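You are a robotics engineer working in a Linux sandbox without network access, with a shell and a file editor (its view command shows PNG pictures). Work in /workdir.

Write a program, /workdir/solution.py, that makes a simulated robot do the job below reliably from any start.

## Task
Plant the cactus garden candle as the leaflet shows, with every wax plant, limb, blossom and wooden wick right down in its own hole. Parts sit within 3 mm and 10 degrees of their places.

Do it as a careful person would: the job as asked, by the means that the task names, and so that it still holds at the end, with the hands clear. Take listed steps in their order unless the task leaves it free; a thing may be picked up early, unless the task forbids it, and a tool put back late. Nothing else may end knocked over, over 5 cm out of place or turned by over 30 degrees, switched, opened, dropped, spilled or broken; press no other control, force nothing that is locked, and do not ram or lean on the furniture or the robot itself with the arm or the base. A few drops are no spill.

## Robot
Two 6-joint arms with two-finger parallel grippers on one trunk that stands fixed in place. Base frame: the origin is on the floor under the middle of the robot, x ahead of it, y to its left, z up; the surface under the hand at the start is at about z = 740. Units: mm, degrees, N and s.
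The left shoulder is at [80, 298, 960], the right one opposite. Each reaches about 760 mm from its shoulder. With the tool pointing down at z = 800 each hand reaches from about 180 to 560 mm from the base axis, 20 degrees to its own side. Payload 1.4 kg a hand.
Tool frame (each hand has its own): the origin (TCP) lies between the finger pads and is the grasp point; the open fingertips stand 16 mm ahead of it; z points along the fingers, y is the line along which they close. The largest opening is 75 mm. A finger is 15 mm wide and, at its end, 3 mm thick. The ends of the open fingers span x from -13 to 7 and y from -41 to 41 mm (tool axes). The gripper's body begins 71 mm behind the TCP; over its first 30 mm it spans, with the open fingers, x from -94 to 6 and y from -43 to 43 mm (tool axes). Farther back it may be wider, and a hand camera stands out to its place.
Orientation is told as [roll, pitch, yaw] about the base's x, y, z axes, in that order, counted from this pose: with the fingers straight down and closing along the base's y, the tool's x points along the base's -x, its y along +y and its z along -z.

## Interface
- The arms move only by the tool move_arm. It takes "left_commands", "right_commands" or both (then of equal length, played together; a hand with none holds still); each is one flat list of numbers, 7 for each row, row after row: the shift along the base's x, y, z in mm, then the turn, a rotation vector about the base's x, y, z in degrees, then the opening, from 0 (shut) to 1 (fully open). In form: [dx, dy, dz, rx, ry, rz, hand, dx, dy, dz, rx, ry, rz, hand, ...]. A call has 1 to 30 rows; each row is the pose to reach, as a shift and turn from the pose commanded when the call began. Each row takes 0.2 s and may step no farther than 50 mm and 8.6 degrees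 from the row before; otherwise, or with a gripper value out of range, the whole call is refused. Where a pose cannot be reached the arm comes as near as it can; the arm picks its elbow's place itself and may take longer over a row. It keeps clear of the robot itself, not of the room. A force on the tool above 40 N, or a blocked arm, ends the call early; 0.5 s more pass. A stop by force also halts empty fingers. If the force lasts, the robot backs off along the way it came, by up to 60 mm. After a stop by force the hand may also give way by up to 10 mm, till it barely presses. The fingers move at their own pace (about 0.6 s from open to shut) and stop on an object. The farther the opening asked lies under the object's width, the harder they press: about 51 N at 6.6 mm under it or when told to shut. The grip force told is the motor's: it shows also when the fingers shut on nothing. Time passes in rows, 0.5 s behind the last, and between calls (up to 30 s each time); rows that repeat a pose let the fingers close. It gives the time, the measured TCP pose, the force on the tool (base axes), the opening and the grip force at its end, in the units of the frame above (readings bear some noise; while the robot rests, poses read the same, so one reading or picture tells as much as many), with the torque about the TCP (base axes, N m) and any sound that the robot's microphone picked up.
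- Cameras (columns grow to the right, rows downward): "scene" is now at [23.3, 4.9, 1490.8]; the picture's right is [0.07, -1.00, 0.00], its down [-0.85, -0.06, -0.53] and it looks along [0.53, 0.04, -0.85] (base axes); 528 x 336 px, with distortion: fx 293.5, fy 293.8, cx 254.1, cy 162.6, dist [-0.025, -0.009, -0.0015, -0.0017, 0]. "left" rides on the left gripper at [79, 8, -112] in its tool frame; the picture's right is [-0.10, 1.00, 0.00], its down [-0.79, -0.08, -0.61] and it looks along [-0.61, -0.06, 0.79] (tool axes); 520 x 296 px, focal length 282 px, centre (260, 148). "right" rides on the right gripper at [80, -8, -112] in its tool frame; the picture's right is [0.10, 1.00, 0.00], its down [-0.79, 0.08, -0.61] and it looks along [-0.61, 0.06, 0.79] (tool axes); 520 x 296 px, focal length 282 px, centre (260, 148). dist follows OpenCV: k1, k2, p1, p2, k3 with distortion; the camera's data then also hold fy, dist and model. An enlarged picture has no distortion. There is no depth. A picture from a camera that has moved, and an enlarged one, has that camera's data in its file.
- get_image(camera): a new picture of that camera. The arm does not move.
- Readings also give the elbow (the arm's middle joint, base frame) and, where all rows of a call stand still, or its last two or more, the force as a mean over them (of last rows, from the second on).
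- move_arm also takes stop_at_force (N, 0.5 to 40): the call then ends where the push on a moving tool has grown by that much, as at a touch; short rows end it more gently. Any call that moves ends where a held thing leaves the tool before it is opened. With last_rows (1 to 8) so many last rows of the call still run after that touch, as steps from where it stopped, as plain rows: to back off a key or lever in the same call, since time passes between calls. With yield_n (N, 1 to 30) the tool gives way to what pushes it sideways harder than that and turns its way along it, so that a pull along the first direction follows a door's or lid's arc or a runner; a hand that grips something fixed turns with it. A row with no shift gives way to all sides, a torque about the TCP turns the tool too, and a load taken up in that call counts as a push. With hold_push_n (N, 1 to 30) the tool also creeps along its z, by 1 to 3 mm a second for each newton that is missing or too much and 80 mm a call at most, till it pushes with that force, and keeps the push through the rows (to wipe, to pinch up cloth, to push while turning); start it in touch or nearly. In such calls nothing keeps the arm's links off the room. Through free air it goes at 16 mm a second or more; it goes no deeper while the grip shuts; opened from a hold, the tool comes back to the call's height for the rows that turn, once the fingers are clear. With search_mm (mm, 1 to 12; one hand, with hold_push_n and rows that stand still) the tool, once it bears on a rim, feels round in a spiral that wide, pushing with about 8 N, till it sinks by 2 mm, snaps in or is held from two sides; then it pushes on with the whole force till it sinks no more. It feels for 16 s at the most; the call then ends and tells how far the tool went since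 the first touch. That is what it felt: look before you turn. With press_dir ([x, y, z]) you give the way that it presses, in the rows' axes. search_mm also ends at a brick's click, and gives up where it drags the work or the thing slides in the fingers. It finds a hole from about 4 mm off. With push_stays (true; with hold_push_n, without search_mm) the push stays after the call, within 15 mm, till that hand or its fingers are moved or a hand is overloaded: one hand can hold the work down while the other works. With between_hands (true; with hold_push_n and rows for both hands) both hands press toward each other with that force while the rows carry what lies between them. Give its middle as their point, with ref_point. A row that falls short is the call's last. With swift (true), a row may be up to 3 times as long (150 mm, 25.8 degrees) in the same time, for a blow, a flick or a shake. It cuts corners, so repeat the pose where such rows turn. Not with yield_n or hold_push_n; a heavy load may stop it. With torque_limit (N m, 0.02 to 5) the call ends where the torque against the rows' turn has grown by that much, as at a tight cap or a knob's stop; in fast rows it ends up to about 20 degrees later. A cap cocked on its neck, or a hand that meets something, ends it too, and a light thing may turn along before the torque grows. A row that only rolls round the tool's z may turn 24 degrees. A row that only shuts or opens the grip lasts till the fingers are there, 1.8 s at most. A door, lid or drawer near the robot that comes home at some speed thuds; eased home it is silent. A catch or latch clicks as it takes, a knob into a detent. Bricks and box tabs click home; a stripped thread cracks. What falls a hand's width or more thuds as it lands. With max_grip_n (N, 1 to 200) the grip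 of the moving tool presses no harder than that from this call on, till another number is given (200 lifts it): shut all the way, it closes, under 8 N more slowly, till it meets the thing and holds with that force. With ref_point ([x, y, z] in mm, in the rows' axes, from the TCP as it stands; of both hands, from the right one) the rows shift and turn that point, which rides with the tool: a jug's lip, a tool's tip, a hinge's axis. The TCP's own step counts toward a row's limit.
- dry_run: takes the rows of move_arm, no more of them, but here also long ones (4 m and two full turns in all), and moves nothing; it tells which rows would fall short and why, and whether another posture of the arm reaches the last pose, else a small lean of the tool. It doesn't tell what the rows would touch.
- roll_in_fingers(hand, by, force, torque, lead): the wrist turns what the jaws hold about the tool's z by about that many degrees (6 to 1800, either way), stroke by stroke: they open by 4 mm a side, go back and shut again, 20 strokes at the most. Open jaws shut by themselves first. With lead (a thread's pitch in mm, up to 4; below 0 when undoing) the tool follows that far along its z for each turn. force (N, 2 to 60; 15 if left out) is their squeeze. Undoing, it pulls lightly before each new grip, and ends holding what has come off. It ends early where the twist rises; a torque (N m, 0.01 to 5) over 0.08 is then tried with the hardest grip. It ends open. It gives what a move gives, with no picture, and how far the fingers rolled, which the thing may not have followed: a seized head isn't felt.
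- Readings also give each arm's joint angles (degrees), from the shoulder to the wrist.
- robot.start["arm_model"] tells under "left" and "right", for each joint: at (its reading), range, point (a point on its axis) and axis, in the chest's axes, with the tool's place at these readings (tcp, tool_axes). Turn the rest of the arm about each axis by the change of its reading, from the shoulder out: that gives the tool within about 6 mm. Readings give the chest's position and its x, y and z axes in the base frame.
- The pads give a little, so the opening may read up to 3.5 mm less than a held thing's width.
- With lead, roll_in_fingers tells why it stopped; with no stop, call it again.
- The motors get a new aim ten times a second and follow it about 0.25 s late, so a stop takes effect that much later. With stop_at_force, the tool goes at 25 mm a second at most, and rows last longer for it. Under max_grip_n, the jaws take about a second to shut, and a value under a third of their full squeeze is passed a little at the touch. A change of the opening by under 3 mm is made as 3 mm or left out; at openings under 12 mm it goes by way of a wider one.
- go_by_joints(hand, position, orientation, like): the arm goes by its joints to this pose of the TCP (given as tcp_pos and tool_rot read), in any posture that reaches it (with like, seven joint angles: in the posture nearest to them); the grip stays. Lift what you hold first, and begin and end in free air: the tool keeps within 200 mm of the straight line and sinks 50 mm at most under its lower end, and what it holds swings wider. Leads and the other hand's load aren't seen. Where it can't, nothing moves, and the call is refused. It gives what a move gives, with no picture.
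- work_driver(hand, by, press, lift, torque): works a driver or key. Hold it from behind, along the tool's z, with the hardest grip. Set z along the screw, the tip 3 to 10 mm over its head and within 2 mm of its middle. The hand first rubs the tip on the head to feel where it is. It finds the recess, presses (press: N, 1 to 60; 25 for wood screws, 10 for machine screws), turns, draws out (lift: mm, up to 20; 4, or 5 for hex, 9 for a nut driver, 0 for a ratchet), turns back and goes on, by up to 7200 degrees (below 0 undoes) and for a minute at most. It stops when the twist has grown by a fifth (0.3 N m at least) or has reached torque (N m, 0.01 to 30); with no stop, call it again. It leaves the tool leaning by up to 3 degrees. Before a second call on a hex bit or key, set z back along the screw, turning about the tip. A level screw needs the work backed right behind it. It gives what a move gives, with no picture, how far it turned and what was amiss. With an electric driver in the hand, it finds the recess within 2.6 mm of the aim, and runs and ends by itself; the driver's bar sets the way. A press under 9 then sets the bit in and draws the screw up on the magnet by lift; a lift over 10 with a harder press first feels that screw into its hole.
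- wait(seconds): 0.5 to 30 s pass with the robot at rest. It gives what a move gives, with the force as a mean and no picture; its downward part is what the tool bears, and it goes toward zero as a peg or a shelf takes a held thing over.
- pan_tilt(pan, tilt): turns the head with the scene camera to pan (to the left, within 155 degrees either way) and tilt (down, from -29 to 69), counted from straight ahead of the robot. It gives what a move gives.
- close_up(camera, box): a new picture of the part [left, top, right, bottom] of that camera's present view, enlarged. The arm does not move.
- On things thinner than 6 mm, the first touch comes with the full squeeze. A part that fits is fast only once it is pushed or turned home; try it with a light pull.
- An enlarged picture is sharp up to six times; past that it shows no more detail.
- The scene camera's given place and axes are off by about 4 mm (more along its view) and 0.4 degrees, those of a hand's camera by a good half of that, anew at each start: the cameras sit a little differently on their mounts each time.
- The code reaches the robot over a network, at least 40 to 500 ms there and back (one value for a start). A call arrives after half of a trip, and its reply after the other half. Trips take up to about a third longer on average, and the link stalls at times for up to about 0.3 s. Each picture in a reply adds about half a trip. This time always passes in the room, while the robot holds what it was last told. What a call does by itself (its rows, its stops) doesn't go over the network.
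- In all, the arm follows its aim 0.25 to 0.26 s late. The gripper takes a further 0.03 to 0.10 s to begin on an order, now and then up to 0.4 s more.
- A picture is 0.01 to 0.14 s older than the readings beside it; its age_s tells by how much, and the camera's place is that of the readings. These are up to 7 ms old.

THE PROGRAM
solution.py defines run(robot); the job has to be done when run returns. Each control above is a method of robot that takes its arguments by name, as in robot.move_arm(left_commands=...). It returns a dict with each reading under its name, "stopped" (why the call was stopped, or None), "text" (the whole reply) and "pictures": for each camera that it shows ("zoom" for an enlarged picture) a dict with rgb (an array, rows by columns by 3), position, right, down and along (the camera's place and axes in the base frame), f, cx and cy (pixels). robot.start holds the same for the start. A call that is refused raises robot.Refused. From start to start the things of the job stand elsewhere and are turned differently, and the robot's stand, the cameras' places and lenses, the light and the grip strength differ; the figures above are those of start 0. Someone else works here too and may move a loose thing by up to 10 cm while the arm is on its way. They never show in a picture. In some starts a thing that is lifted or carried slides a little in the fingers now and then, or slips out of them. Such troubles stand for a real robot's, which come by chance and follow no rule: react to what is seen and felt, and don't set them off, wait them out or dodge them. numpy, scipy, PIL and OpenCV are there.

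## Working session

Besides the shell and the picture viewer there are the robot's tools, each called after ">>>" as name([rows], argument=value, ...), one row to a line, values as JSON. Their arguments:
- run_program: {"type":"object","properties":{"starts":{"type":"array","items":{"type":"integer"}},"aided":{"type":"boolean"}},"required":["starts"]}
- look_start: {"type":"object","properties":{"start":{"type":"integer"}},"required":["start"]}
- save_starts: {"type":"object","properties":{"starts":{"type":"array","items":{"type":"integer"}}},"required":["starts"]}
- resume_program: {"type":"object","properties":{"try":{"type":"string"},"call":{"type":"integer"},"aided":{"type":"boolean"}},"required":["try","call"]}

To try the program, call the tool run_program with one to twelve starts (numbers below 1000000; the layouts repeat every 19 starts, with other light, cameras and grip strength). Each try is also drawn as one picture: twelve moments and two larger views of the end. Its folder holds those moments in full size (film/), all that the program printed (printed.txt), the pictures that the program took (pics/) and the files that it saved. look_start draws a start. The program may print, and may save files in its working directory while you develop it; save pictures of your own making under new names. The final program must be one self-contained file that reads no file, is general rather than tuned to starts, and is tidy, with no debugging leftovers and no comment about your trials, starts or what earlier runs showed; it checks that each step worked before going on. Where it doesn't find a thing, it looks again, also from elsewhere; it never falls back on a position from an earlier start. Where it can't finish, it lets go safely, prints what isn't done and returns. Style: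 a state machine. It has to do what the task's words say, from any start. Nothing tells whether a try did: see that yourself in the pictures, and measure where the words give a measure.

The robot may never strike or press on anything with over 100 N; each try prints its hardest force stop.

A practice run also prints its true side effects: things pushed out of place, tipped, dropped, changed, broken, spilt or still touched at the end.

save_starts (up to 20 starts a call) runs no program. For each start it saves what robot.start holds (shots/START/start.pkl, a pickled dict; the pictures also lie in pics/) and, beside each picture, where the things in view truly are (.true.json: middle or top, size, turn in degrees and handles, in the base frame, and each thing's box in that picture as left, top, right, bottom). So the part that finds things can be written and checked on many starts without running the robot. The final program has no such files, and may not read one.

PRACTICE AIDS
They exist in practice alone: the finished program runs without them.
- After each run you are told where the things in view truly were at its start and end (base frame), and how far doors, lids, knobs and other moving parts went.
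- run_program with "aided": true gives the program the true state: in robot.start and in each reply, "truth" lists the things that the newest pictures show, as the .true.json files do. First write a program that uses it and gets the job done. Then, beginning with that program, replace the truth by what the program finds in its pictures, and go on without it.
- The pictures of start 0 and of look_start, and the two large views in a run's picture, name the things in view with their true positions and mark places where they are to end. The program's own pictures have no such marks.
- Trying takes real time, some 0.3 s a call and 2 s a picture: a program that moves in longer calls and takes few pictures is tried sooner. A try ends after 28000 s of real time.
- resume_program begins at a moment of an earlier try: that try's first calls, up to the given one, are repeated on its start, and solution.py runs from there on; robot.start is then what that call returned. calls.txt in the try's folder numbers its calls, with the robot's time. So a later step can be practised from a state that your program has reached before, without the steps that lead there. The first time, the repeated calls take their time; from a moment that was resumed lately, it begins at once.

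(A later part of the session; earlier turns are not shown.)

```bash
cd /workdir; cat src/65_grasps.py; cat tmp/e3.py
```

```text
# ------------------------------------------------------------------- grasps
def pinch(z, width, flaw=0.0, yaw=90, tilt=0, x=0.0):
    """A place on a part where the fingers can close: its middle, its line, its width, and what speaks against it."""
    return np.array([x, 0, z]), (axis_turn(2, yaw) @ axis_turn(1, tilt))[:, 0], width, flaw


PEG_PINCH = pinch(-4.5, 6, 1.5)
PINCHES = {
    "large barrel": [pinch(15.5, 49.5, abs(tilt) / 15, tilt=tilt) for tilt in (0, -20, 20, -40, 40)] + [PEG_PINCH],
    "small barrel": [pinch(11.5, 37.2, abs(tilt) / 15, tilt=tilt) for tilt in (0, -20, 20, -40, 40)] + [PEG_PINCH],
    "trunk": ([pinch(z, 25.4, abs(z - 45) / 30, yaw) for z in (7, 12, 28, 42, 51, 56, 63, 71) for yaw in range(0, 180, 30)]
              + [pinch(z, 53.2, 0.8, 0, x=x) for x, z in ((-14, 21), (14, 49))]
              + [pinch(z, 17, 2, yaw, x=x) for x, z in ((-32, 34), (32, 46)) for yaw in range(0, 180, 45)]),
    "large pad": [pinch(z, 14) for z in (18, 31, 44)] + [pinch(z, 48, 0.6, 0) for z in (30, 42)],
    "small pad": ([pinch(z, 10.4, abs(z - 17) / 12, x=0.31 * z) for z in (10, 17, 25)]
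                  + [pinch(z, 24, 2.5, 0, 15, 0.31 * z) for z in (15, 20)]),
    "wick": [pinch(z, width, flaw, yaw) for z in (-6, 0, 6, 12, 18) for width, flaw, yaw in ((2, 0, 90), (12, 0.8, 0))],
    "arm": [pinch(z, 17, abs(z - 14) / 15) for z in (6, 13, 19)] + [PEG_PINCH],
    "blossom": [pinch(4.5, 22.5), pinch(5.5, 22.5, 0.4), PEG_PINCH],
    "leafy rosette": [pinch(7.5, 31), PEG_PINCH],
    "pale rosette": [pinch(7.5, 31), PEG_PINCH],
    "plump rosette": [pinch(6.5, 31), PEG_PINCH],
    "rose": [pinch(9.5, 31), PEG_PINCH],
}
# More pinches for a part that lies where the usual ones find no room: end to end, and across a flat peg.
ODD_PINCHES = {
    "small pad": [pinch(11.7, 41.4, 3, 0, 90, 4), pinch(-6.5, 8, 2, 0), pinch(-6.5, 4, 3)],
    "large pad": [pinch(21.8, 61.6, 3, 0, 90), pinch(-6.5, 12, 4, 0)],
    "arm": [pinch(11, 40, 3, 0, 90)],
    "wick": [pinch(6, 34, 3, 0, 90)],
}
# Where a pinch may lie on the finger pads, as x and z of the tool, and what speaks against it.
BITES = [(-1, 7, 0.0), (0, 10, 0.4), (1.5, 11.5, 1.1), (2.5, 12.5, 2.2)]
TAKING, LEAVING, LEAST_OPENING = 7.0, 3.5, 13.0
CRAMP = np.array([np.inf, 2.5, 1.2, 0.5, 0.0])


def opened(width, more):
    return np.clip(width + more, LEAST_OPENING, FULL_OPENING)


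def backed(tools, distance):
    return shifted(tools, -distance * tools[..., :3, 2])


def spins_of(kind):
    return SPINS[36 if SYMMETRY[kind] == 36 else 1]


class Grasps:
    """Frames of the tool in a part's frame, each with the width between the fingers and a cost."""

    def __init__(self, tools, widths, costs):
        self.tools, self.widths, self.costs = np.array(tools), np.array(widths, float), np.array(costs, float)

    def __len__(self):
        return len(self.costs)

    def dearer(self, more):
        """Those that are still possible with some more cost."""
        costs = self.costs + more
        return Grasps(*(values[np.isfinite(costs)] for values in (self.tools, self.widths, costs)))


def fitting(kind, grasps):
    """The grasps in which the gripper keeps clear of the part itself, also on its way in."""
    clear, body = np.ones(len(grasps), bool), [(solid, np.eye(4)) for solid in SOLIDS[kind]]
    for more, distance in ((3, 0), (TAKING, 8), (TAKING, 16), (TAKING, 26)):
        for rows in np.array_split(np.flatnonzero(clear), len(clear) // 500 + 1):
            points, _ = gripper_points("left", grasps.widths[rows] + more)
            clear[rows] = room_from(apply(backed(grasps.tools[rows], distance), points), 0, body) > 0
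    return grasps.dearer(np.where(clear, 0, np.inf))


@cache
def grasps_of(kind):
    """All usual grasps of a kind of part, apart from the turns of a round one about its axis."""
    found = []
    for middle, line, width, flaw in PINCHES[kind]:
        for y in (line,) if SYMMETRY[kind] == 36 else (line, -line):
            z = unit(y * y[2] - UP)
            turns = np.column_stack([np.cross(y, z), y, z]) @ axis_turn(1, np.arange(0, 360, 7.5))
            found += [(frame(R, middle - R @ [x, 0, depth]), width, flaw + risk)
                      for R in turns for x, depth, risk in BITES[:2 if SIZES[kind] > 70 else None]]
    return fitting(kind, Grasps(*zip(*found)))


def odd_grasps(kind, pose, chance, count=60000):
    """Grasps at random near the pinches of a part at a pose: askew, off their middles, and out to the fingers' ends."""
    pinches = PINCHES[kind] + ODD_PINCHES.get(kind, [])
    k = chance.integers(len(pinches), size=count)
    middles, lines, widths, flaws = (np.array(values)[k] for values in zip(*pinches))
    heading, lean, roll, depth, off = chance.uniform((-90, 0, -130, 7, -3), (90, 75, 130, 14.5, 3), (count, 5)).T
    R = pose[:3, :3].T @ tool_turn(heading, lean, roll)
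    cos = np.abs(np.einsum("ni,sij,nj->ns", R[..., 1], spins_of(kind)[:, :3, :3], lines, optimize=True)).max(1)
    skew = np.degrees(np.arccos(cos.clip(0, 1)))
    tools = frame(R, middles + np.outer(off, UP) - R[..., 0] * (depth[:, None] / 2 - 4.5) - R[..., 2] * depth[:, None])
    return Grasps(tools, widths, flaws).dearer(np.where(skew < 25, skew / 8 + np.abs(off) / 2 + (depth / 3.5 - 2) ** 2, np.inf))
# experiment: drop flat parts by the trough and take them again with the odd pinches only
def STOP(job,name): return job.troubles>12
_goals=leaflet_goals
def leaflet_goals(): return [g for i,g in enumerate(_goals()) if 'pad' in g.name or i==3]
RNG=np.random.default_rng(START); DROPS={}; ODD=set()
_plan_on=Job.plan_on
def plan_on(self):
    part,hand=self.part,self.holder(); n=DROPS.get(part,0)
    if n<(2 if part.kind=='small pad' else 1) and self.plans==0:
        DROPS[part]=n+1
        for _ in range(30):
            at=np.array([RNG.uniform(-68,-58) if RNG.random()<0.7 else RNG.uniform(-30,0),RNG.uniform(-100,100),0]); at[2]=RIM+SIZES[part.kind]/2+8
            R=tool_turn(*RNG.uniform((-40,10,-60),(40,50,60),(60,3)).T); tools=frame(R,at-R@apply(hand.hold,MIDDLES[part.kind]))
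            q,m=hand.solve(tools); good=(m>10)&(hand.room(q,self.room.terrain(),3,body=[])>1)
            if good.any(): break
        self.room.go(hand,q[good][0]); hand.part=None; hand.grip(opened(hand.width,15)); hand.glide(-STANDOFF*hand.tool()[:3,2]); part.pose=None; ODD.add(part); note('   DROPPED',part,at.round())
        return self.take_stock
    ODD.discard(part)
    return _plan_on(self)
Job.plan_on=plan_on
_rest=Planner.from_rest; _rescue=Planner.rescue
def from_rest(self): return Way() if self.part in ODD else _rest(self)
def rescue(self):
    kind=self.part.kind
    if self.part in ODD:
        keep=PINCHES[kind]; PINCHES[kind]=[]
        try: w=_rescue(self)
        finally: PINCHES[kind]=keep
        note('   ODD',self.part,w.cost,w.width)
        if w.hand: return w
    return _rescue(self)
Planner.from_rest=from_rest; Planner.rescue=rescue
_pl=Job.candidates
def candidates(self,goal):
    c=_pl(self,goal); return [p for p in c if p in ODD] or c
Job.candidates=candidates
```

```bash
cd /workdir; cat src/70_plan.py src/80_job.py
```

```text
# ----------------------------------------------------------------- planning
BY_SEAT, BY_HANDOVER, DEAD_END = 3.5, 4.5, 30.0


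def strain(q, margin):
    """The cost of postures that come near the ends of the joints."""
    bend = np.abs(q[..., 4])
    costs = (14 - margin).clip(0) / 5 + (8 - margin).clip(0) + (bend - 55).clip(0) / 15
    return np.where((margin > 3) & (bend < 78), costs, np.inf)


@dataclass(eq=False)
class Way:
    """How a part gets on from a grasp: into a hole, or at the joints `meeting` into a grasp of the other hand."""
    cost: float = np.inf
    hand: Hand = None
    grasp: np.ndarray = None
    width: float = 0.0
    target: np.ndarray = None
    meeting: np.ndarray = None
    next_grasp: np.ndarray = None
    next_width: float = 0.0


def cheapest(ways):
    return min(ways, key=lambda way: way.cost, default=Way())


class Planner:
    """Finds the cheapest way of one part to one of some poses, each of which has a cost of its own.

    After failures the costs of the grasps are shuffled, so that other ones get their turn.
    """

    def __init__(self, room, part, goals, failures):
        self.room, self.part, self.goals = room, part, goals
        self.terrain, self.spins, grasps = room.terrain(part), spins_of(part.kind), grasps_of(part.kind)
        self.chance = np.random.default_rng(failures)
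        self.grasps = grasps.dearer(min(1.5 * failures, 6) * self.chance.random(len(grasps)) ** 0.5)

    def access(self, hand, pose, grasps, more):
        """The cost of each grasp on the part at a pose, with the way in and out, and the part's best spin for it."""
        poses = pose @ self.spins
        tools, openings = poses @ grasps.tools[:, None], opened(grasps.widths, more)
        costs = strain(*hand.solve(tools))
        g, s = np.nonzero(np.isfinite(costs))
        for rows in np.array_split(np.arange(len(g)), len(g) // 1500 + 1):
            points, needs = gripper_points(hand.name, openings[g[rows]])
            costs[g[rows], s[rows]] += CRAMP[self.terrain.room(apply(tools[g[rows], s[rows]], points), needs)]
        costs += 0.004 * np.abs(hand.solve(tools)[0][..., 4:]).sum(-1)
        costs[np.argsort(np.argsort(costs, axis=1), axis=1) > 2] = np.inf
        for distance, rise in ((STANDOFF, 0), (0, LIFT), (0, 0), (14, 0), (0, 12)):
            g, s = np.nonzero(np.isfinite(costs))
            q, margin = hand.solve(shifted(backed(tools[g, s], distance), rise * UP))
            tiers = hand.room(q, self.terrain, 0, (openings if distance else (grasps.widths - 2).clip(0))[g], [])
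            costs[g, s] += 0.15 * (strain(q, margin) + CRAMP[tiers]) + 0.5 * (8 - margin).clip(0)
        return costs.min(1), poses[costs.argmin(1)]

    def placing(self, hand, grasps, targets):
        """The cost of putting the part down from each grasp, and the pose to put it in."""
        best, poses = np.full(len(grasps), np.inf), np.zeros((len(grasps), 4, 4))
        for target, extra in targets:
            costs, spun = self.access(hand, shifted(target, 1.5 * UP), grasps, LEAVING)
            better = costs + extra < best
            best[better], poses[better] = costs[better] + extra, shifted(spun[better], -1.5 * UP)
        return best, poses

    def picking(self, hand, pose, grasps):
        """The grasps that can take the part from a pose, turned as they have to be."""
        costs, spun = self.access(hand, pose, grasps, TAKING)
        return Grasps(inverse(pose) @ spun @ grasps.tools, grasps.widths, grasps.costs).dearer(costs)

    def finishing(self, hand, targets):
        return self.grasps.dearer(self.placing(hand, self.grasps, targets)[0])

    def free_stands(self):
        return [seat for seat in SEATS[self.part.kind] if seat[2, 3] < WAX and self.room.fits(self.part, seat)]

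    def stopovers(self):
        """Seats from which the part can be taken to its goal, with the cost of that."""
        last = {hand: self.finishing(hand, self.goals) for hand in self.room.hands}
        seats = [seat for seat in self.free_stands()
                 if self.part not in self.room.lying() or not same_place(self.part.kind, seat, self.part.pose, 6, 30)]
        seats.sort(key=lambda seat: max(apart(seat, self.room.link.base @ hand.root)[0] for hand in last))
        costs = [min(self.picking(hand, seat, grasps).costs.min(initial=np.inf) for hand, grasps in last.items())
                 for seat in seats[:6]]
        return [(seat, cost + BY_SEAT) for seat, cost in zip(seats, costs) if cost < np.inf]

    def direct(self, hand, held, targets):
        costs, poses = self.placing(hand, held, targets)
        if not np.isfinite(costs).any():
            return Way()
        k = (costs + held.costs).argmin()
        return Way(costs[k] + held.costs[k], hand, held.tools[k], held.widths[k], poses[k])

    def pairs(self, giver, held, taken):
        """Pairs of grasps that leave each other room, cheapest first: their cost, their numbers, and the second one as spun."""
        chance = np.random.default_rng(0)
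        i, j = (np.argsort(grasps.costs + chance.random(len(grasps)))[:600] for grasps in (held, taken))
        axes = self.spins[:, :3, :3] @ taken.tools[j, None, :3, 2:3]
        rank = np.empty((len(i), *axes.shape[:2]), np.float32)
        for row, k in zip(rank, i):
            cos = axes[..., 0] @ held.tools[k, :3, 2]
            row[:] = (held.costs[k] + taken.costs[j, None] + 3 * chance.random(cos.shape, np.float32)
                      + np.where(cos < 0.55, 2 * cos.clip(0), np.inf))
        count = min(6000, rank.size - 1)
        a, b, s = np.nonzero(rank < np.partition(rank, count, axis=None)[count] + 1e-4)
        i, j, spun = i[a], j[b], self.spins[s] @ taken.tools[j[b]]
        tiers = np.full(len(i), TIERS)
        for one, two in ((0, TAKING), (TAKING, 0)):
            sides = [(giver.name, held.tools[i], held.widths[i] + one), (giver.other.name, spun, taken.widths[j] + two)]
            for (name, tools, openings), (other, frames, gap) in (sides, sides[::-1]):
                for rows in np.array_split(np.flatnonzero(tiers), 6):
                    points, needs = gripper_points(name, openings[rows])
                    X = apply(inverse(frames[rows]) @ tools[rows], points)
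                    tiers[rows] = np.minimum(tiers[rows], room_from_gripper(X, np.maximum(needs, 2), other, gap[rows]))
        costs = held.costs[i] + taken.costs[j] + 1.3 * CRAMP[tiers]
        return [(costs[k], i[k], j[k], spun[k]) for k in np.argsort(costs) if tiers[k]]

    def postures(self, hand):
        """Joints and tool frames with which a hand can offer a part in front of the trough."""
        turns = tool_turn(*(grid.ravel() for grid in np.meshgrid(
            np.arange(-150, 151, 15), np.arange(5, 111, 13), np.arange(-180, 180, 20))))
        places = apply(self.room.link.base, [(x, y, z) for x, z in ((370, 910), (430, 850), (470, 900)) for y in (-70, 0, 70)])
        tools = frame(turns[:, None], places).reshape(-1, 4, 4)
        q, margin = hand.solve(tools)
        costs = np.where(margin > 8, strain(q, margin) + fall_risk(tools[:, :3, 3]) / 25, np.inf)
        good = np.isfinite(costs)
        costs = costs[good] - 0.2 * np.minimum(hand.marks_in_view(tools[good] @ hand.mount), 3)
        return q[good], tools[good], costs

    def showing(self, hand):
        """Joints at which a hand holds the part in front of the trough, for the other cameras to look between the fingers."""
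        q, tools, costs = self.postures(hand)
        ways = unit(self.room.head.wide.eye - tools[:, :3, 3])
        costs += 4 * np.abs((ways[:, None] @ tools[:, :3, 1:3])[:, 0]).sum(1) + 2 * self.chance.random(len(q))
        best = np.argsort(costs + np.linalg.norm((q - hand.aim) * LEVERS, axis=1) / 300)[:200]
        return q[best[hand.room(q[best], self.terrain, 5, body=[]).argmax()]]

    def meeting(self, giver, postures, grasp, width, next_grasp, next_width):
        """The cost and the giver's joints of the best posture for a handover."""
        q, tools, costs = postures
        taker, poses = giver.other, tools @ inverse(grasp)
        (at, margin), (before, spare) = (taker.solve(backed(poses @ next_grasp, distance)) for distance in (0, STANDOFF))
        away, rest = giver.solve(backed(tools, STANDOFF))
        costs = costs + strain(at, margin - 4) + 0.3 * strain(before, spare - 2) + 0.3 * strain(away, rest)
        best = np.argsort(costs)[:min(120, np.isfinite(costs).sum())]
        for hand, joints, gap in ((giver, q, width), (taker, at, next_width),
                                  (taker, before, next_width), (giver, away, width)):
            best = best[hand.room(joints[best], self.terrain, 5, opened(gap, TAKING), []) > 1]
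        best = best[self.terrain.room(apply(poses[best], PART_CLOUDS[self.part.kind].points), 5) > 2]
        costs[best] -= 0.3 * np.minimum(taker.marks_in_view(taker.cameras(before[best])), 3)
        for k in best[np.argsort(costs[best])][:8]:
            if all(hand.room(joints[k:k + 1], self.terrain, 5, gap, list(zip(LINKS, hand.other.frames(others[k]))))[0] > 1
                   for hand, joints, others, gap in ((taker, at, q, next_width), (giver, q, at, width))):
                return costs[k] + 1.5, q[k]
        return np.inf, None

    def handovers(self, giver, held, taken, count):
        """The cheapest ways to pass the part from some grasps of a hand to some of the other one."""
        if not len(held) or not len(taken):
            return []
        ways, postures, tried = [], self.postures(giver), []
        for cost, i, j, spun in self.pairs(giver, held, taken):
            offset = inverse(held.tools[i]) @ spun
            key = np.r_[offset[:3, :3].ravel(), held.tools[i, 2, :3] * (count > 10)]
            if tried and np.linalg.norm(tried - key, axis=1).min() < 0.25:
                continue
            tried.append(key)
            more, q = self.meeting(giver, postures, held.tools[i], held.widths[i], spun, taken.widths[j])
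            if q is not None:
                ways.append(Way(cost + more + BY_HANDOVER, giver, held.tools[i], held.widths[i],
                                meeting=q, next_grasp=spun, next_width=taken.widths[j]))
            if len(ways) == count or len(tried) == 150:
                break
        return ways

    def best(self, sources):
        """The cheapest way from some grasps of each hand, trying the roundabout ones only if they can pay."""
        sources = {hand: held for hand, held in sources.items() if len(held)}
        least = min((held.costs.min() for held in sources.values()), default=np.inf)
        way, targets = cheapest(self.direct(hand, held, self.goals) for hand, held in sources.items()), self.goals
        if way.cost > least + BY_SEAT + 2:
            targets = self.goals + self.stopovers()
            way = cheapest([way] + [self.direct(hand, held, targets[len(self.goals):]) for hand, held in sources.items()])
        if way.cost > least + BY_HANDOVER + 4:
            way = cheapest([way] + [found for hand, held in sources.items()
                                    for found in self.handovers(hand, held, self.finishing(hand.other, targets), 6)])
        if way.cost > least + 2 * BY_HANDOVER + 6:
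            for hand, held in sources.items():
                back = self.handovers(hand.other, self.grasps, self.finishing(hand, targets), 40)
                between = Grasps([w.grasp for w in back], [w.width for w in back], [w.cost for w in back])
                way = cheapest([way] + self.handovers(hand, held, between, 6))
        return way

    def from_rest(self):
        return self.best({hand: self.picking(hand, self.part.pose, self.grasps) for hand in self.room.hands})

    def from_hand(self, hand, planned):
        """The way on from the grasp as it is seen, or else as it was planned, if that is much the same."""
        near = same_place(self.part.kind, hand.hold, inverse(planned), 4, 8)
        grasps = Grasps([inverse(hand.hold), planned], [hand.width] * 2, [0, 3 if near else np.inf])
        return self.best({hand: grasps.dearer(0)})

    def to_stand(self, hand):
        """The way to put a held part back into a free stand."""
        return self.direct(hand, Grasps([inverse(hand.hold)], [hand.width], [0]), [(seat, 0) for seat in self.free_stands()])

    def rescue(self):
        """A way to take a part that has no usual way, if need be with the fingers brushing the ground."""
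        pose, sources = self.part.pose, {}
        for hand in self.room.hands:
            found = []
            for _ in range(8):
                grasps = odd_grasps(self.part.kind, pose, self.chance)
                grasps = grasps.dearer(strain(*hand.solve(pose @ grasps.tools)))
                for distance, give in ((0, 4), (0, 2), (0, 0), (14, 2), (STANDOFF, 0)):
                    q, margin = hand.solve(shifted(backed(pose @ grasps.tools, distance), give * UP))
                    tiers = np.concatenate([hand.room(q[rows], self.terrain, 0, opened(grasps.widths[rows], TAKING), [])
                                            for rows in np.array_split(np.arange(len(q)), len(q) // 1000 + 1)])
                    cramp = CRAMP[tiers].clip(0, np.inf if distance or give == 4 else 4)
                    grasps = grasps.dearer(np.where(margin > 0, cramp * (0.3 if distance else 1), np.inf))
                grasps = fitting(self.part.kind, grasps)
                found += zip(grasps.tools, grasps.widths, grasps.costs)
            if found:
                sources[hand] = Grasps(*zip(*sorted(found, key=lambda entry: entry[2])[:300]))
        takings = [Way(held.costs[0] + DEAD_END, hand, held.tools[0], held.widths[0]) for hand, held in sources.items()]
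        return cheapest(takings + [self.best(sources)])

    def laying(self, hand):
        """The way to lay a held part down on a free spot in front of the trough, as low as it will lie."""
        R = tool_turn(*(grid.ravel() for grid in np.meshgrid(
            np.arange(-60, 61, 15), np.arange(0, 81, 10), np.arange(-110, 111, 20))))
        load = apply(hand.hold, PART_CLOUDS[self.part.kind].points) @ R.transpose(0, 2, 1)
        middles, gap = R @ apply(hand.hold, MIDDLES[self.part.kind]), opened(hand.width, LEAVING)
        lowest = np.minimum(load[..., 2].min(1), (R[:, 2] @ gripper_points(hand.name, gap)[0].T).min(1) - 4)
        heights = middles[:, 2] - lowest
        ways = []
        for spot in [(x, y, BOARD) for x in (-150, -115) for y in range(-150, 151, 50)]:
            tools = frame(R, spot - np.c_[middles[:, :2], lowest])
            crowded = ground_at(spot + 15 * np.mgrid[-3:4, -3:4, :1].reshape(3, -1).T, self.terrain.heights) > BOARD
            costs = strain(*hand.solve(tools)) + heights / 3 + crowded.sum() + (lowest < load[..., 2].min(1) - 3) * 3
            best = np.argsort(costs)[:60]
            for way in (6 * UP, LIFT * UP, -STANDOFF * R[best, :, 2]):
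                q, margin = hand.solve(shifted(tools[best], way))
                costs[best] += 0.3 * strain(q, margin) + CRAMP[hand.room(q, self.terrain, 0, gap, [])]
            k = best[costs[best].argmin()]
            ways.append(Way(costs[k], hand, target=tools[k] @ hand.hold))
        return cheapest(ways)


# How many troubles are put up with: in one hold of a part, over one goal, and in all.
MISSES, ATTEMPTS, PATIENCE = 7, 12, 80
# Pushes in newtons and sways in millimetres with which a peg finds its hole, and then goes down in it.
SEEKING = (1.5, 0), (0.8, 2.5), (0.8, 4), (1.0, 5.5)
SINKING = (1.5, 0), (1.5, 0), (1.5, 2), (2.5, 3)


def peg_length(part):
    return -SOLIDS[part.kind][0].corners[:, 2].min()


class Job:
    """The state machine. Each state is a method that gives the next one.

    A part goes pick, check_hold, (show,) plan_on, (hand_over,) line_up, insert, release; set_down ends a hold
    that leads nowhere. take_stock and choose come between the parts, and recover follows on every Trouble.
    """

    def __init__(self, robot):
        self.room, self.goals = Room(robot), leaflet_goals()
        self.goal, self.part, self.way, self.grasp = None, None, None, None
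        self.ready, self.inspected = False, False
        self.plans, self.misses, self.troubles = 0, 0, 0

    def run(self):
        state = self.get_ready
        while state and self.troubles < PATIENCE + 4:
            try:
                state = state()
            except (Trouble, self.room.link.robot.Refused, ValueError, cv2.error) as trouble:
                print(f"{self.part or 'Getting ready'}: {trouble}")
                self.troubles += 1 if self.ready else PATIENCE // 4
                state = self.recover
        for goal in self.goals:
            if not goal.part:
                print(f"Not done: the {goal.name} is not planted.")

    # -- states
    def get_ready(self):
        for hand in self.room.hands:
            hand.grip(FULL_OPENING)
            hand.travel([PARKING[hand.name]])
        self.room.find_board()
        for hand in self.room.hands:
            self.room.calibrate(hand)
            self.room.go(hand, PARKING[hand.name])
        self.ready = True
        return self.take_stock

    def take_stock(self):
        self.room.park()
        self.room.audit()
        self.room.sockets = [(goal.name, goal.poses()[0][0]) for goal in self.goals if goal.carrier and goal.ready()]
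        self.room.survey()
        for goal in self.goals:
            if goal.part and not goal.holds(goal.part.pose, 6, 20):
                goal.part = None
            if not goal.part:
                goal.part = next((part for part in self.candidates(goal) if goal.holds(part.pose, 2, 7)), None)
        return self.choose

    def choose(self):
        waiting = [goal for goal in self.goals if not goal.part and goal.ready() and goal.failures < ATTEMPTS]
        if self.troubles >= PATIENCE or self.inspected and not waiting:
            return self.finish
        if not waiting:
            return self.inspect
        self.goal = min(waiting, key=lambda goal: (goal.step, goal.failures // 3))
        for plan in (Planner.from_rest, Planner.rescue):
            ways = [(plan(self.planner(part)), part) for part in self.candidates(self.goal)]
            self.way, self.part = min(ways, key=lambda entry: entry[0].cost, default=(Way(), None))
            if self.way.hand:
                return self.pick
        self.goal.failures += 3
        for part in self.candidates(self.goal):
            part.doubtful = True
        return self.take_stock

    def pick(self):
        self.plans, self.misses, self.inspected = 0, 0, False
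        self.seize(self.way.hand, self.way.grasp, self.way.width)
        self.withdraw()
        return self.check_hold

    def check_hold(self):
        hand = self.holder()
        hand.grip(0)
        if hand.slipped():
            raise Trouble("it has slipped")
        for movers, shift, turn, least in (([], 1.2, 3, 0.04), ([hand.other], 2, 7, 0)):
            if self.refit_held(self.room.observe(self.part.points(), self.part, movers), shift, turn, least=least):
                return self.plan_on
        return self.show

    def show(self):
        hand = self.holder()
        self.room.go(hand, self.planner(self.part).showing(hand))
        views = self.room.observe(self.part.points(), self.part, [hand.other])
        self.room.turn_to_suit(self.part, views, hand.pinch())
        if self.refit_held(views, 1.2, 3):
            return self.plan_on
        hand.carry()
        self.misses += 1
        raise Trouble("it is not seen in the fingers")

    def plan_on(self):
        hand, planner, self.way = self.holder(), self.planner(self.part), Way()
        self.plans += 1
        if self.plans < 8 and self.misses < 4:
            self.way = planner.from_hand(hand, self.grasp)
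        if not self.way.hand:
            self.goal.failures += 1
            self.way = planner.to_stand(hand) if self.plans < 12 else Way()
        if not self.way.hand:
            return self.set_down
        return self.hand_over if self.way.target is None else self.line_up

    def hand_over(self):
        giver = self.holder()
        self.room.go(giver, self.way.meeting)
        self.seize(giver.other, self.way.next_grasp, self.way.next_width)
        self.let_go(giver)
        return self.check_hold

    def line_up(self):
        hand, planned = self.holder(), self.holder().hold
        self.room.go(hand, hand.solve(self.tool_over(LIFT))[0])
        hand.creep(self.tool_over(peg_length(self.part) + 9), 6 * UP, fresh=True)
        views = []
        for _ in range(4):
            views += self.look_at_seat([hand.other], views)
            self.find_seat(views)
            if sum(view.hand is hand.other and view.slack < 1 for view in views) > 1:
                break
        if not self.refit_held(views, 1.8, 3, pegs=True):
            raise Trouble("it is not seen over its hole")
        if same_place(self.part.kind, hand.hold, planned, 6, 8):
            return self.insert
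        self.withdraw()
        return self.plan_on

    def insert(self):
        hand, seat, peg = self.holder(), self.way.target, peg_length(self.part)
        for _ in range(3):
            if np.linalg.norm(hand.creep(self.tool_over(peg + 3), 6 * UP)[:2]) < 0.9:
                break
        hand.creep_on(self.tool_over(peg - 2))
        for force, sway in SEEKING[self.part.kind == "wick":]:
            hand.press(self.tool_over(np.clip(self.height(), peg - 2, peg)), seat[:3, 3], force, sway)
            if self.height() < peg - 3:
                break
        for force, sway in SINKING if self.height() < peg - 1.5 else ():
            hand.press(self.tool_over(max(self.height() - 4, 0)), seat[:3, 3], force, sway)
            if self.height() < 1.6 or np.linalg.norm(self.part.pose[:2, 3] - seat[:2, 3]) > 3.5:
                break
        hand.press(self.tool_over(max(self.height(), 0)), seat[:3, 3], 0.5)
        seen = abs(self.height()) < 5.5 and any(self.refit_held(self.look_at_seat(movers), 1.2, 3)
                                                for movers in ([], [hand.other]))
        if abs(self.height()) > (5 if seen else 2.5) or not same_place(self.part.kind, self.part.pose, seat, 6, 15):
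            self.withdraw()
            raise Trouble("it has not gone into its hole")
        return self.release

    def release(self):
        self.let_go(self.holder())
        if not self.room.sits(self.part, self.way.target):
            raise Trouble("it is not seen to sit in its hole")
        if self.goal.holds(self.part.pose, 3, 10):
            self.goal.part = self.part
            print(f"{self.part}: planted")
        else:
            self.goal.failures += 0.5
        return self.take_stock

    def set_down(self):
        hand = self.holder()
        self.way = self.planner(self.part).laying(hand)
        self.room.go(hand, hand.solve(self.tool_over(LIFT))[0])
        hand.creep(self.tool_over(6), 6 * UP, fresh=True)
        hand.creep_on(self.tool_over(-1))
        self.let_go(hand)
        self.part.doubtful = True
        return self.take_stock

    def inspect(self):
        self.inspected = True
        self.room.observe(np.array([0, 0, WAX + 20]) + CROSS * [50, 110, 20], None, self.room.hands, 30)
        for goal in self.goals:
            if goal.part and not self.room.sits(goal.part, goal.part.pose):
                goal.part, goal.failures = None, goal.failures + 1
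        return self.take_stock

    def finish(self):
        self.room.park()

    def recover(self):
        if not self.ready:
            return self.get_ready if self.troubles < PATIENCE else None
        if self.goal:
            self.goal.failures += 1
        self.misses += 1
        self.room.link.call("wait", seconds=1.0)
        hand = self.holder()
        if hand and hand.slipped():
            self.misses = MISSES
            if hand.tool()[2, 3] < RIM + 15 or hand.read("finger_gap") < 1.2 and self.part.kind != "wick":
                self.part.pose = None
                self.let_go(hand)
        for hand in sorted(self.room.hands, key=lambda hand: hand.part is not None):
            if hand.room(hand.joints()[None], self.room.terrain())[0] < 2:
                self.withdraw() if hand.part else self.let_go(hand)
        if not self.holder():
            return self.take_stock
        return self.check_hold if self.misses < MISSES and self.troubles < PATIENCE else self.set_down

    # -- what the states share
    def holder(self):
        return next((hand for hand in self.room.hands if hand.part), None)

    def candidates(self, goal):
        planted = [other.part for other in self.goals]
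        return [part for part in self.room.lying() if str(part) == goal.name and part not in planted]

    def planner(self, part):
        return Planner(self.room, part, self.goal.poses(), int(self.goal.failures))

    def tool_over(self, height):
        return shifted(self.way.target, height * UP) @ inverse(self.holder().hold)

    def height(self):
        return self.part.pose[2, 3] - self.way.target[2, 3]

    def look_at_seat(self, movers, before=()):
        points = np.vstack([self.part.points(), apply(self.way.target, np.repeat(CROSS * [25, 25, 0], 4, axis=0))])
        peg = apply(self.part.pose, [(0, 0, -depth) for depth in (3, 5, 7, 9)])
        mouth = apply(self.way.target, 4 * CROSS[[0, 1, 3, 4]] + UP)
        return self.room.observe(points, self.part, movers, 18, np.vstack([peg, mouth]), before)

    def find_seat(self, views):
        """Mends the views by the hole, or the views and the seat by the part that it is on."""
        X = self.way.target[:3, 3]
        if not self.goal.carrier or not self.goal.holds(self.way.target, 3, 10):
            for view in views:
                if view.slack > 0.7:
                    miss = find_hole(view, PEGS[self.part.kind], self.way.target, self.part.body())
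                    if miss is not None:
                        view.mend(miss, 0.4)
        else:
            carrier = self.goal.carrier.part
            before = carrier.pose
            carrier.doubtful = not self.room.refit(carrier, views, 0.3, np.array([1, 1, 2]),
                                                   about=frame(p=before[:3, 3]), loose=False)
            if carrier.doubtful:
                self.misses += 1
                raise Trouble(f"the {carrier} is not seen")
            self.way.target = shifted(self.way.target, apply(carrier.pose @ inverse(before), X) - X)

    def refit_held(self, views, shift, turn, **options):
        hand = self.holder()
        slack = min([view.slack for view in views if view.hand is hand], default=2.0)
        return self.room.refit(self.part, views, np.array([shift, slack + 0.5, shift]), np.array([0.4, 1, 0.4]) * turn,
                               4 + 0.8 * turn, hand.pinch(), **options)

    def seize(self, hand, grasp, width):
        """Closes a hand on the part, unless that is not seen where it was thought to be."""
        room, part, before = self.room, self.part, self.part.pose
        hand.grip(opened(width, TAKING))
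        room.go(hand, hand.solve(backed(part.pose @ grasp, STANDOFF))[0])
        tool = part.pose @ grasp
        start = -10 * tool[:3, 2]
        hand.creep(backed(tool, STANDOFF - 10), start, fresh=True)
        views = room.observe(part.points(), part)
        found = self.refit_held(views, 1.2, 2.5) if hand.other.part else room.refit(part, views, np.array([1, 1, 0.5]), 1.5)
        if not found or not same_place(part.kind, part.pose, before, 7, 12):
            hand.glide(start)
            part.doubtful = not hand.other.part
            raise Trouble("it is not seen before the fingers")
        tool = frame(tool[:3, :3], (part.pose @ grasp)[:3, 3])
        for _ in range(3):
            if np.linalg.norm(hand.creep(tool, start)) < 1.5:
                break
        force = SHARED_GRIP_FORCE if hand.other.part and part.kind in PETALLED else GRIP_FORCE
        if hand.other.part:
            hand.other.grip(0, force=force)
        hand.grip(0, force=force)
        hand.width = width
        if hand.slipped() or hand.read("finger_gap") > width + 2.5:
            self.let_go(hand)
            part.doubtful = not hand.other.part
            raise Trouble("the fingers have not closed on it")
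        self.grasp = inverse(part.pose) @ tool
        hand.part, hand.hold = part, inverse(self.grasp)
        hand.carry()

    def withdraw(self):
        if not self.holder().withdraw(self.room.terrain()):
            self.let_go(self.holder())
            self.part.doubtful = True
            raise Trouble("it sticks")

    def let_go(self, hand):
        """Opens a hand as far as there is room, also among the part's own branches, and draws it back along its fingers."""
        openings = np.maximum(opened(hand.width, np.array([LEAVING, 5.5, 8, 11, 15])), hand.opening)
        clear = hand.room(np.array([hand.joints()] * len(openings)), self.room.terrain(), 0, openings) > 0
        openings = openings[max(np.argmin(np.append(clear, False)) - 1, 0)::-1]
        body = hand.part.body() if hand.part and hand.part.pose is not None else []
        tiers = room_from(apply(hand.tool(), gripper_points(hand.name, openings)[0]), 0, body)
        hand.part = None
        hand.grip(openings[tiers.argmax()])
        hand.glide(-STANDOFF * hand.tool()[:3, 2])


def run(robot):
    Job(robot).run()
```

```bash
cd /workdir; for s in 1 2 4 5 8 10; do echo == $s; grep -E "DROPPED|ODD|Trouble|trouble|not closed|left the tool|not done|planted" runs/067_start$s/trace.txt | cut -c1-170 | head -50; done
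```

```text
== 1
   DROPPED lime large pad [-58. -71. 833.]
   ODD lime large pad 12.414199946998336 61.6
   !! stopped in row 5 (left hand): the held thing left the tool; the commanded pose is now the measured one []
   TROUBLE the left arm did not get through: stopped in row 5 (left hand): the held thing left the tool; the commanded pose is now the measured one
   ODD lime large pad 17.761684716838822 61.6
   DROPPED brown wick [-29. -39. 811.]
   ODD brown wick 50.19595088382622 34.0
   TROUBLE the fingers have not closed on it
   ODD brown wick inf 0.0
   DROPPED lime small pad [-64. -12. 818.]
   ODD lime small pad 13.814417484411162 8.0
   TROUBLE the fingers have not closed on it
   ODD lime small pad 16.17817787055013 8.0
   !! stopped in row 6 (left hand): the held thing left the tool; the commanded pose is now the measured one []
   TROUBLE the left arm did not get through: stopped in row 6 (left hand): the held thing left the tool; the commanded pose is now the measured one
   ODD lime small pad 17.919810617165012 8.0
   TROUBLE the fingers have not closed on it
   ODD lime small pad 17.423347948220318 8.0
   TROUBLE the fingers have not closed on it
   ODD lime small pad 22.264226395550864 8.0
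   DROPPED lime small pad [-59.  51. 818.]
   ODD lime small pad 12.479342892920759 8.0
   DROPPED lime small pad [-20. -32. 818.]
   ODD lime small pad 23.938600638397688 41.4
   DROPPED lime small pad [-63. -35. 818.]
   ODD lime small pad 26.095963596696457 8.0
== 2
   DROPPED lime large pad [-65.  63. 833.]
   ODD lime large pad 14.22214272187529 61.6
   DROPPED brown wick [-67.  66. 811.]
   ODD brown wick 37.643524732892814 34.0
   !! stopped in row 1 (left hand): the held thing left the tool; the commanded pose is now the measured one []
   TROUBLE the left arm did not get through: stopped in row 1 (left hand): the held thing left the tool; the commanded pose is now the measured one
   ODD brown wick 46.07154520199772 34.0
   TROUBLE the fingers have not closed on it
   ODD brown wick 46.36095445912936 34.0
   TROUBLE the fingers have not closed on it
   ODD brown wick inf 0.0
   TROUBLE the fingers have not closed on it
   ODD brown wick 33.47974501834194 34.0
   TROUBLE the fingers have not closed on it
   ODD brown wick 37.67034770726509 34.0
   TROUBLE the fingers have not closed on it
   DROPPED brown wick [ -4.  84. 811.]
   ODD brown wick 35.04962342292053 34.0
   TROUBLE the fingers have not closed on it
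   ODD brown wick 37.02834623063374 34.0
   ODD brown wick 36.31761409190739 34.0
   TROUBLE the fingers have not closed on it
   ODD brown wick 46.30948638561657 34.0
   ODD brown wick 45.54358372694092 34.0
   ODD brown wick 37.21826870487705 34.0
   TROUBLE the fingers have not closed on it
   !! stopped in row 1 (right hand): the held thing left the tool; the commanded pose is now the measured one []
   TROUBLE the left arm did not get through: stopped in row 1 (right hand): the held thing left the tool; the commanded pose is now the measured one
   TROUBLE the fingers have not closed on it
   DROPPED lime small pad [-26. -56. 818.]
   ODD lime small pad 12.633406144820697 8.0
   DROPPED lime small pad [ -9.  47. 818.]
   ODD lime small pad 12.528517796048481 8.0
   DROPPED lime small pad [ -6. -57. 818.]
   ODD lime small pad 16.86259412338444 8.0
   DROPPED lime small pad [-61. -71. 818.]
   ODD lime small pad 8.65979832725823 8.0
== 4
   DROPPED lime large pad [-15.  95. 833.]
   ODD lime large pad 15.292287332256159 12.0
   DROPPED brown wick [-60. -40. 811.]
   ODD brown wick 28.428285176065568 34.0
   ODD brown wick 28.094306167462353 34.0
   ODD brown wick 37.4642666359794 34.0
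   DROPPED brown wick [-65.  12. 811.]
   ODD brown wick 35.40402365332976 34.0
   TROUBLE the fingers have not closed on it
   ODD brown wick 38.78690984079398 34.0
   TROUBLE the fingers have not closed on it
   ODD brown wick 29.367548360903527 34.0
   TROUBLE the fingers have not closed on it
   ODD brown wick 29.865042816596755 34.0
   TROUBLE the fingers have not closed on it
   ODD brown wick 27.354336586087033 34.0
   !! stopped in row 4 (left hand): the held thing left the tool; the commanded pose is now the measured one []
   TROUBLE the left arm did not get through: stopped in row 4 (left hand): the held thing left the tool; the commanded pose is now the measured one
   ODD brown wick 27.81613962609931 34.0
   !! stopped in row 4 (left hand): the held thing left the tool; the commanded pose is now the measured one []
   TROUBLE the left arm did not get through: stopped in row 4 (left hand): the held thing left the tool; the commanded pose is now the measured one
   ODD brown wick 29.902749751113113 34.0
   TROUBLE the fingers have not closed on it
   ODD brown wick 43.71496460039146 34.0
   TROUBLE the fingers have not closed on it
   ODD brown wick 34.96032076111811 34.0
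   !! stopped in row 11 (right hand): the held thing left the tool; the commanded pose is now the measured one []
   TROUBLE the right arm did not get through: stopped in row 11 (right hand): the held thing left the tool; the commanded pose is now the measured one
== 5
   DROPPED lime large pad [ -6.   3. 833.]
   ODD lime large pad 12.75022154653174 61.6
   DROPPED brown wick [-61. -50. 811.]
   ODD brown wick 43.17007167792338 34.0
   TROUBLE the fingers have not closed on it
   ODD brown wick 26.804653788822034 34.0
   TROUBLE the fingers have not closed on it
   ODD brown wick 34.83829965554449 34.0
   TROUBLE the fingers have not closed on it
   ODD brown wick 31.09324382293881 34.0
   TROUBLE the fingers have not closed on it
   ODD brown wick 32.50037118088721 34.0
   ODD brown wick 36.90013706481023 34.0
   DROPPED lime small pad [-66.  58. 818.]
   ODD lime small pad 17.37157476318007 8.0
   TROUBLE the fingers have not closed on it
   ODD lime small pad 19.224441659735486 8.0
   DROPPED lime small pad [-30. -32. 818.]
   ODD lime small pad 18.505261213608502 8.0
   DROPPED lime small pad [-63. -26. 818.]
   ODD lime small pad 14.992458388170354 8.0
   DROPPED lime small pad [-13.  14. 818.]
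   ODD lime small pad 15.473402500647223 8.0
== 8
   DROPPED lime large pad [-58. -36. 833.]
   ODD lime large pad 13.354012696464201 61.6
   DROPPED brown wick [-60.  89. 811.]
   ODD brown wick 32.12718618344946 34.0
   ODD brown wick 33.002536316562924 34.0
   !! stopped in row 10 (left hand): the held thing left the tool; the commanded pose is now the measured one []
   TROUBLE the left arm did not get through: stopped in row 10 (left hand): the held thing left the tool; the commanded pose is now the measured one
   DROPPED brown wick [-63.  37. 811.]
   ODD brown wick 25.77909217307007 34.0
   TROUBLE the fingers have not closed on it
   DROPPED lime small pad [-64. -38. 818.]
   ODD lime small pad 21.76070730470585 8.0
   TROUBLE the fingers have not closed on it
   ODD lime small pad 21.745379277992253 8.0
   TROUBLE the fingers have not closed on it
   ODD lime small pad 24.85916095844665 8.0
   TROUBLE the fingers have not closed on it
   ODD lime small pad 19.444149281744536 41.4
   DROPPED lime small pad [-58. -30. 818.]
   ODD lime small pad 20.33615655543989 8.0
   DROPPED lime small pad [-66.  49. 818.]
   ODD lime small pad 17.773956396187643 8.0
   TROUBLE the fingers have not closed on it
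   ODD lime small pad 23.08659614890892 8.0
   !! stopped in row 6 (left hand): the held thing left the tool; the commanded pose is now the measured one []
   TROUBLE the left arm did not get through: stopped in row 6 (left hand): the held thing left the tool; the commanded pose is now the measured one
   ODD lime small pad 24.169321208896758 8.0
   !! stopped in row 1 (left hand): the held thing left the tool; the commanded pose is now the measured one []
   TROUBLE the left arm did not get through: stopped in row 1 (left hand): the held thing left the tool; the commanded pose is now the measured one
   ODD lime small pad 23.834950563598206 8.0
   DROPPED lime small pad [-58.  38. 818.]
   ODD lime small pad 21.91403550648573 41.4
   !! stopped in row 1 (right hand): the held thing left the tool; the commanded pose is now the measured one []
   TROUBLE the right arm did not get through: stopped in row 1 (right hand): the held thing left the tool; the commanded pose is now the measured one
   ODD lime small pad 20.10127779944192 8.0
   TROUBLE the fingers have not closed on it
   ODD lime small pad 22.34392285004121 8.0
   TROUBLE the fingers have not closed on it
   ODD lime small pad 27.02007657582922 8.0
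   TROUBLE the fingers have not closed on it
== 10
   DROPPED lime large pad [-24.  66. 833.]
   ODD lime large pad 11.228904226782452 61.6
   !! stopped in row 8 (left hand): the held thing left the tool; the commanded pose is now the measured one []
   TROUBLE the left arm did not get through: stopped in row 8 (left hand): the held thing left the tool; the commanded pose is now the measured one
   ODD lime large pad 11.587409714339039 61.6
   DROPPED brown wick [-65.  34. 811.]
   ODD brown wick 47.07355612690686 34.0
   !! stopped in row 3 (right hand): the held thing left the tool; the commanded pose is now the measured one []
   TROUBLE the right arm did not get through: stopped in row 3 (right hand): the held thing left the tool; the commanded pose is now the measured one
   ODD brown wick 37.63537428135106 34.0
   TROUBLE the fingers have not closed on it
   ODD brown wick 46.46269606326692 34.0
   !! stopped in row 3 (right hand): the held thing left the tool; the commanded pose is now the measured one []
   TROUBLE the right arm did not get through: stopped in row 3 (right hand): the held thing left the tool; the commanded pose is now the measured one
   ODD brown wick 46.94564229766374 34.0
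   ODD brown wick 49.129507052289725 34.0
   DROPPED brown wick [-59.  84. 811.]
   ODD brown wick 27.99741246304573 34.0
   !! stopped in row 1 (left hand): the held thing left the tool; the commanded pose is now the measured one []
   TROUBLE the left arm did not get through: stopped in row 1 (left hand): the held thing left the tool; the commanded pose is now the measured one
   ODD brown wick 29.772219130375294 34.0
   ODD brown wick 28.888422199557155 34.0
   TROUBLE the fingers have not closed on it
   ODD brown wick 41.87352671920061 34.0
   ODD brown wick 41.10617535016213 34.0
   TROUBLE the fingers have not closed on it
   ODD brown wick 42.08903967689222 34.0
   TROUBLE the fingers have not closed on it
   ODD brown wick 38.76058692309975 34.0
   TROUBLE the fingers have not closed on it
   DROPPED lime small pad [-65.  88. 818.]
   ODD lime small pad 18.207591759544805 8.0
   DROPPED lime small pad [-65.  98. 818.]
   ODD lime small pad 18.74666223648738 8.0
   DROPPED lime small pad [-65.  16. 818.]
   ODD lime small pad 23.220057684745743 41.4
   TROUBLE the fingers have not closed on it
```

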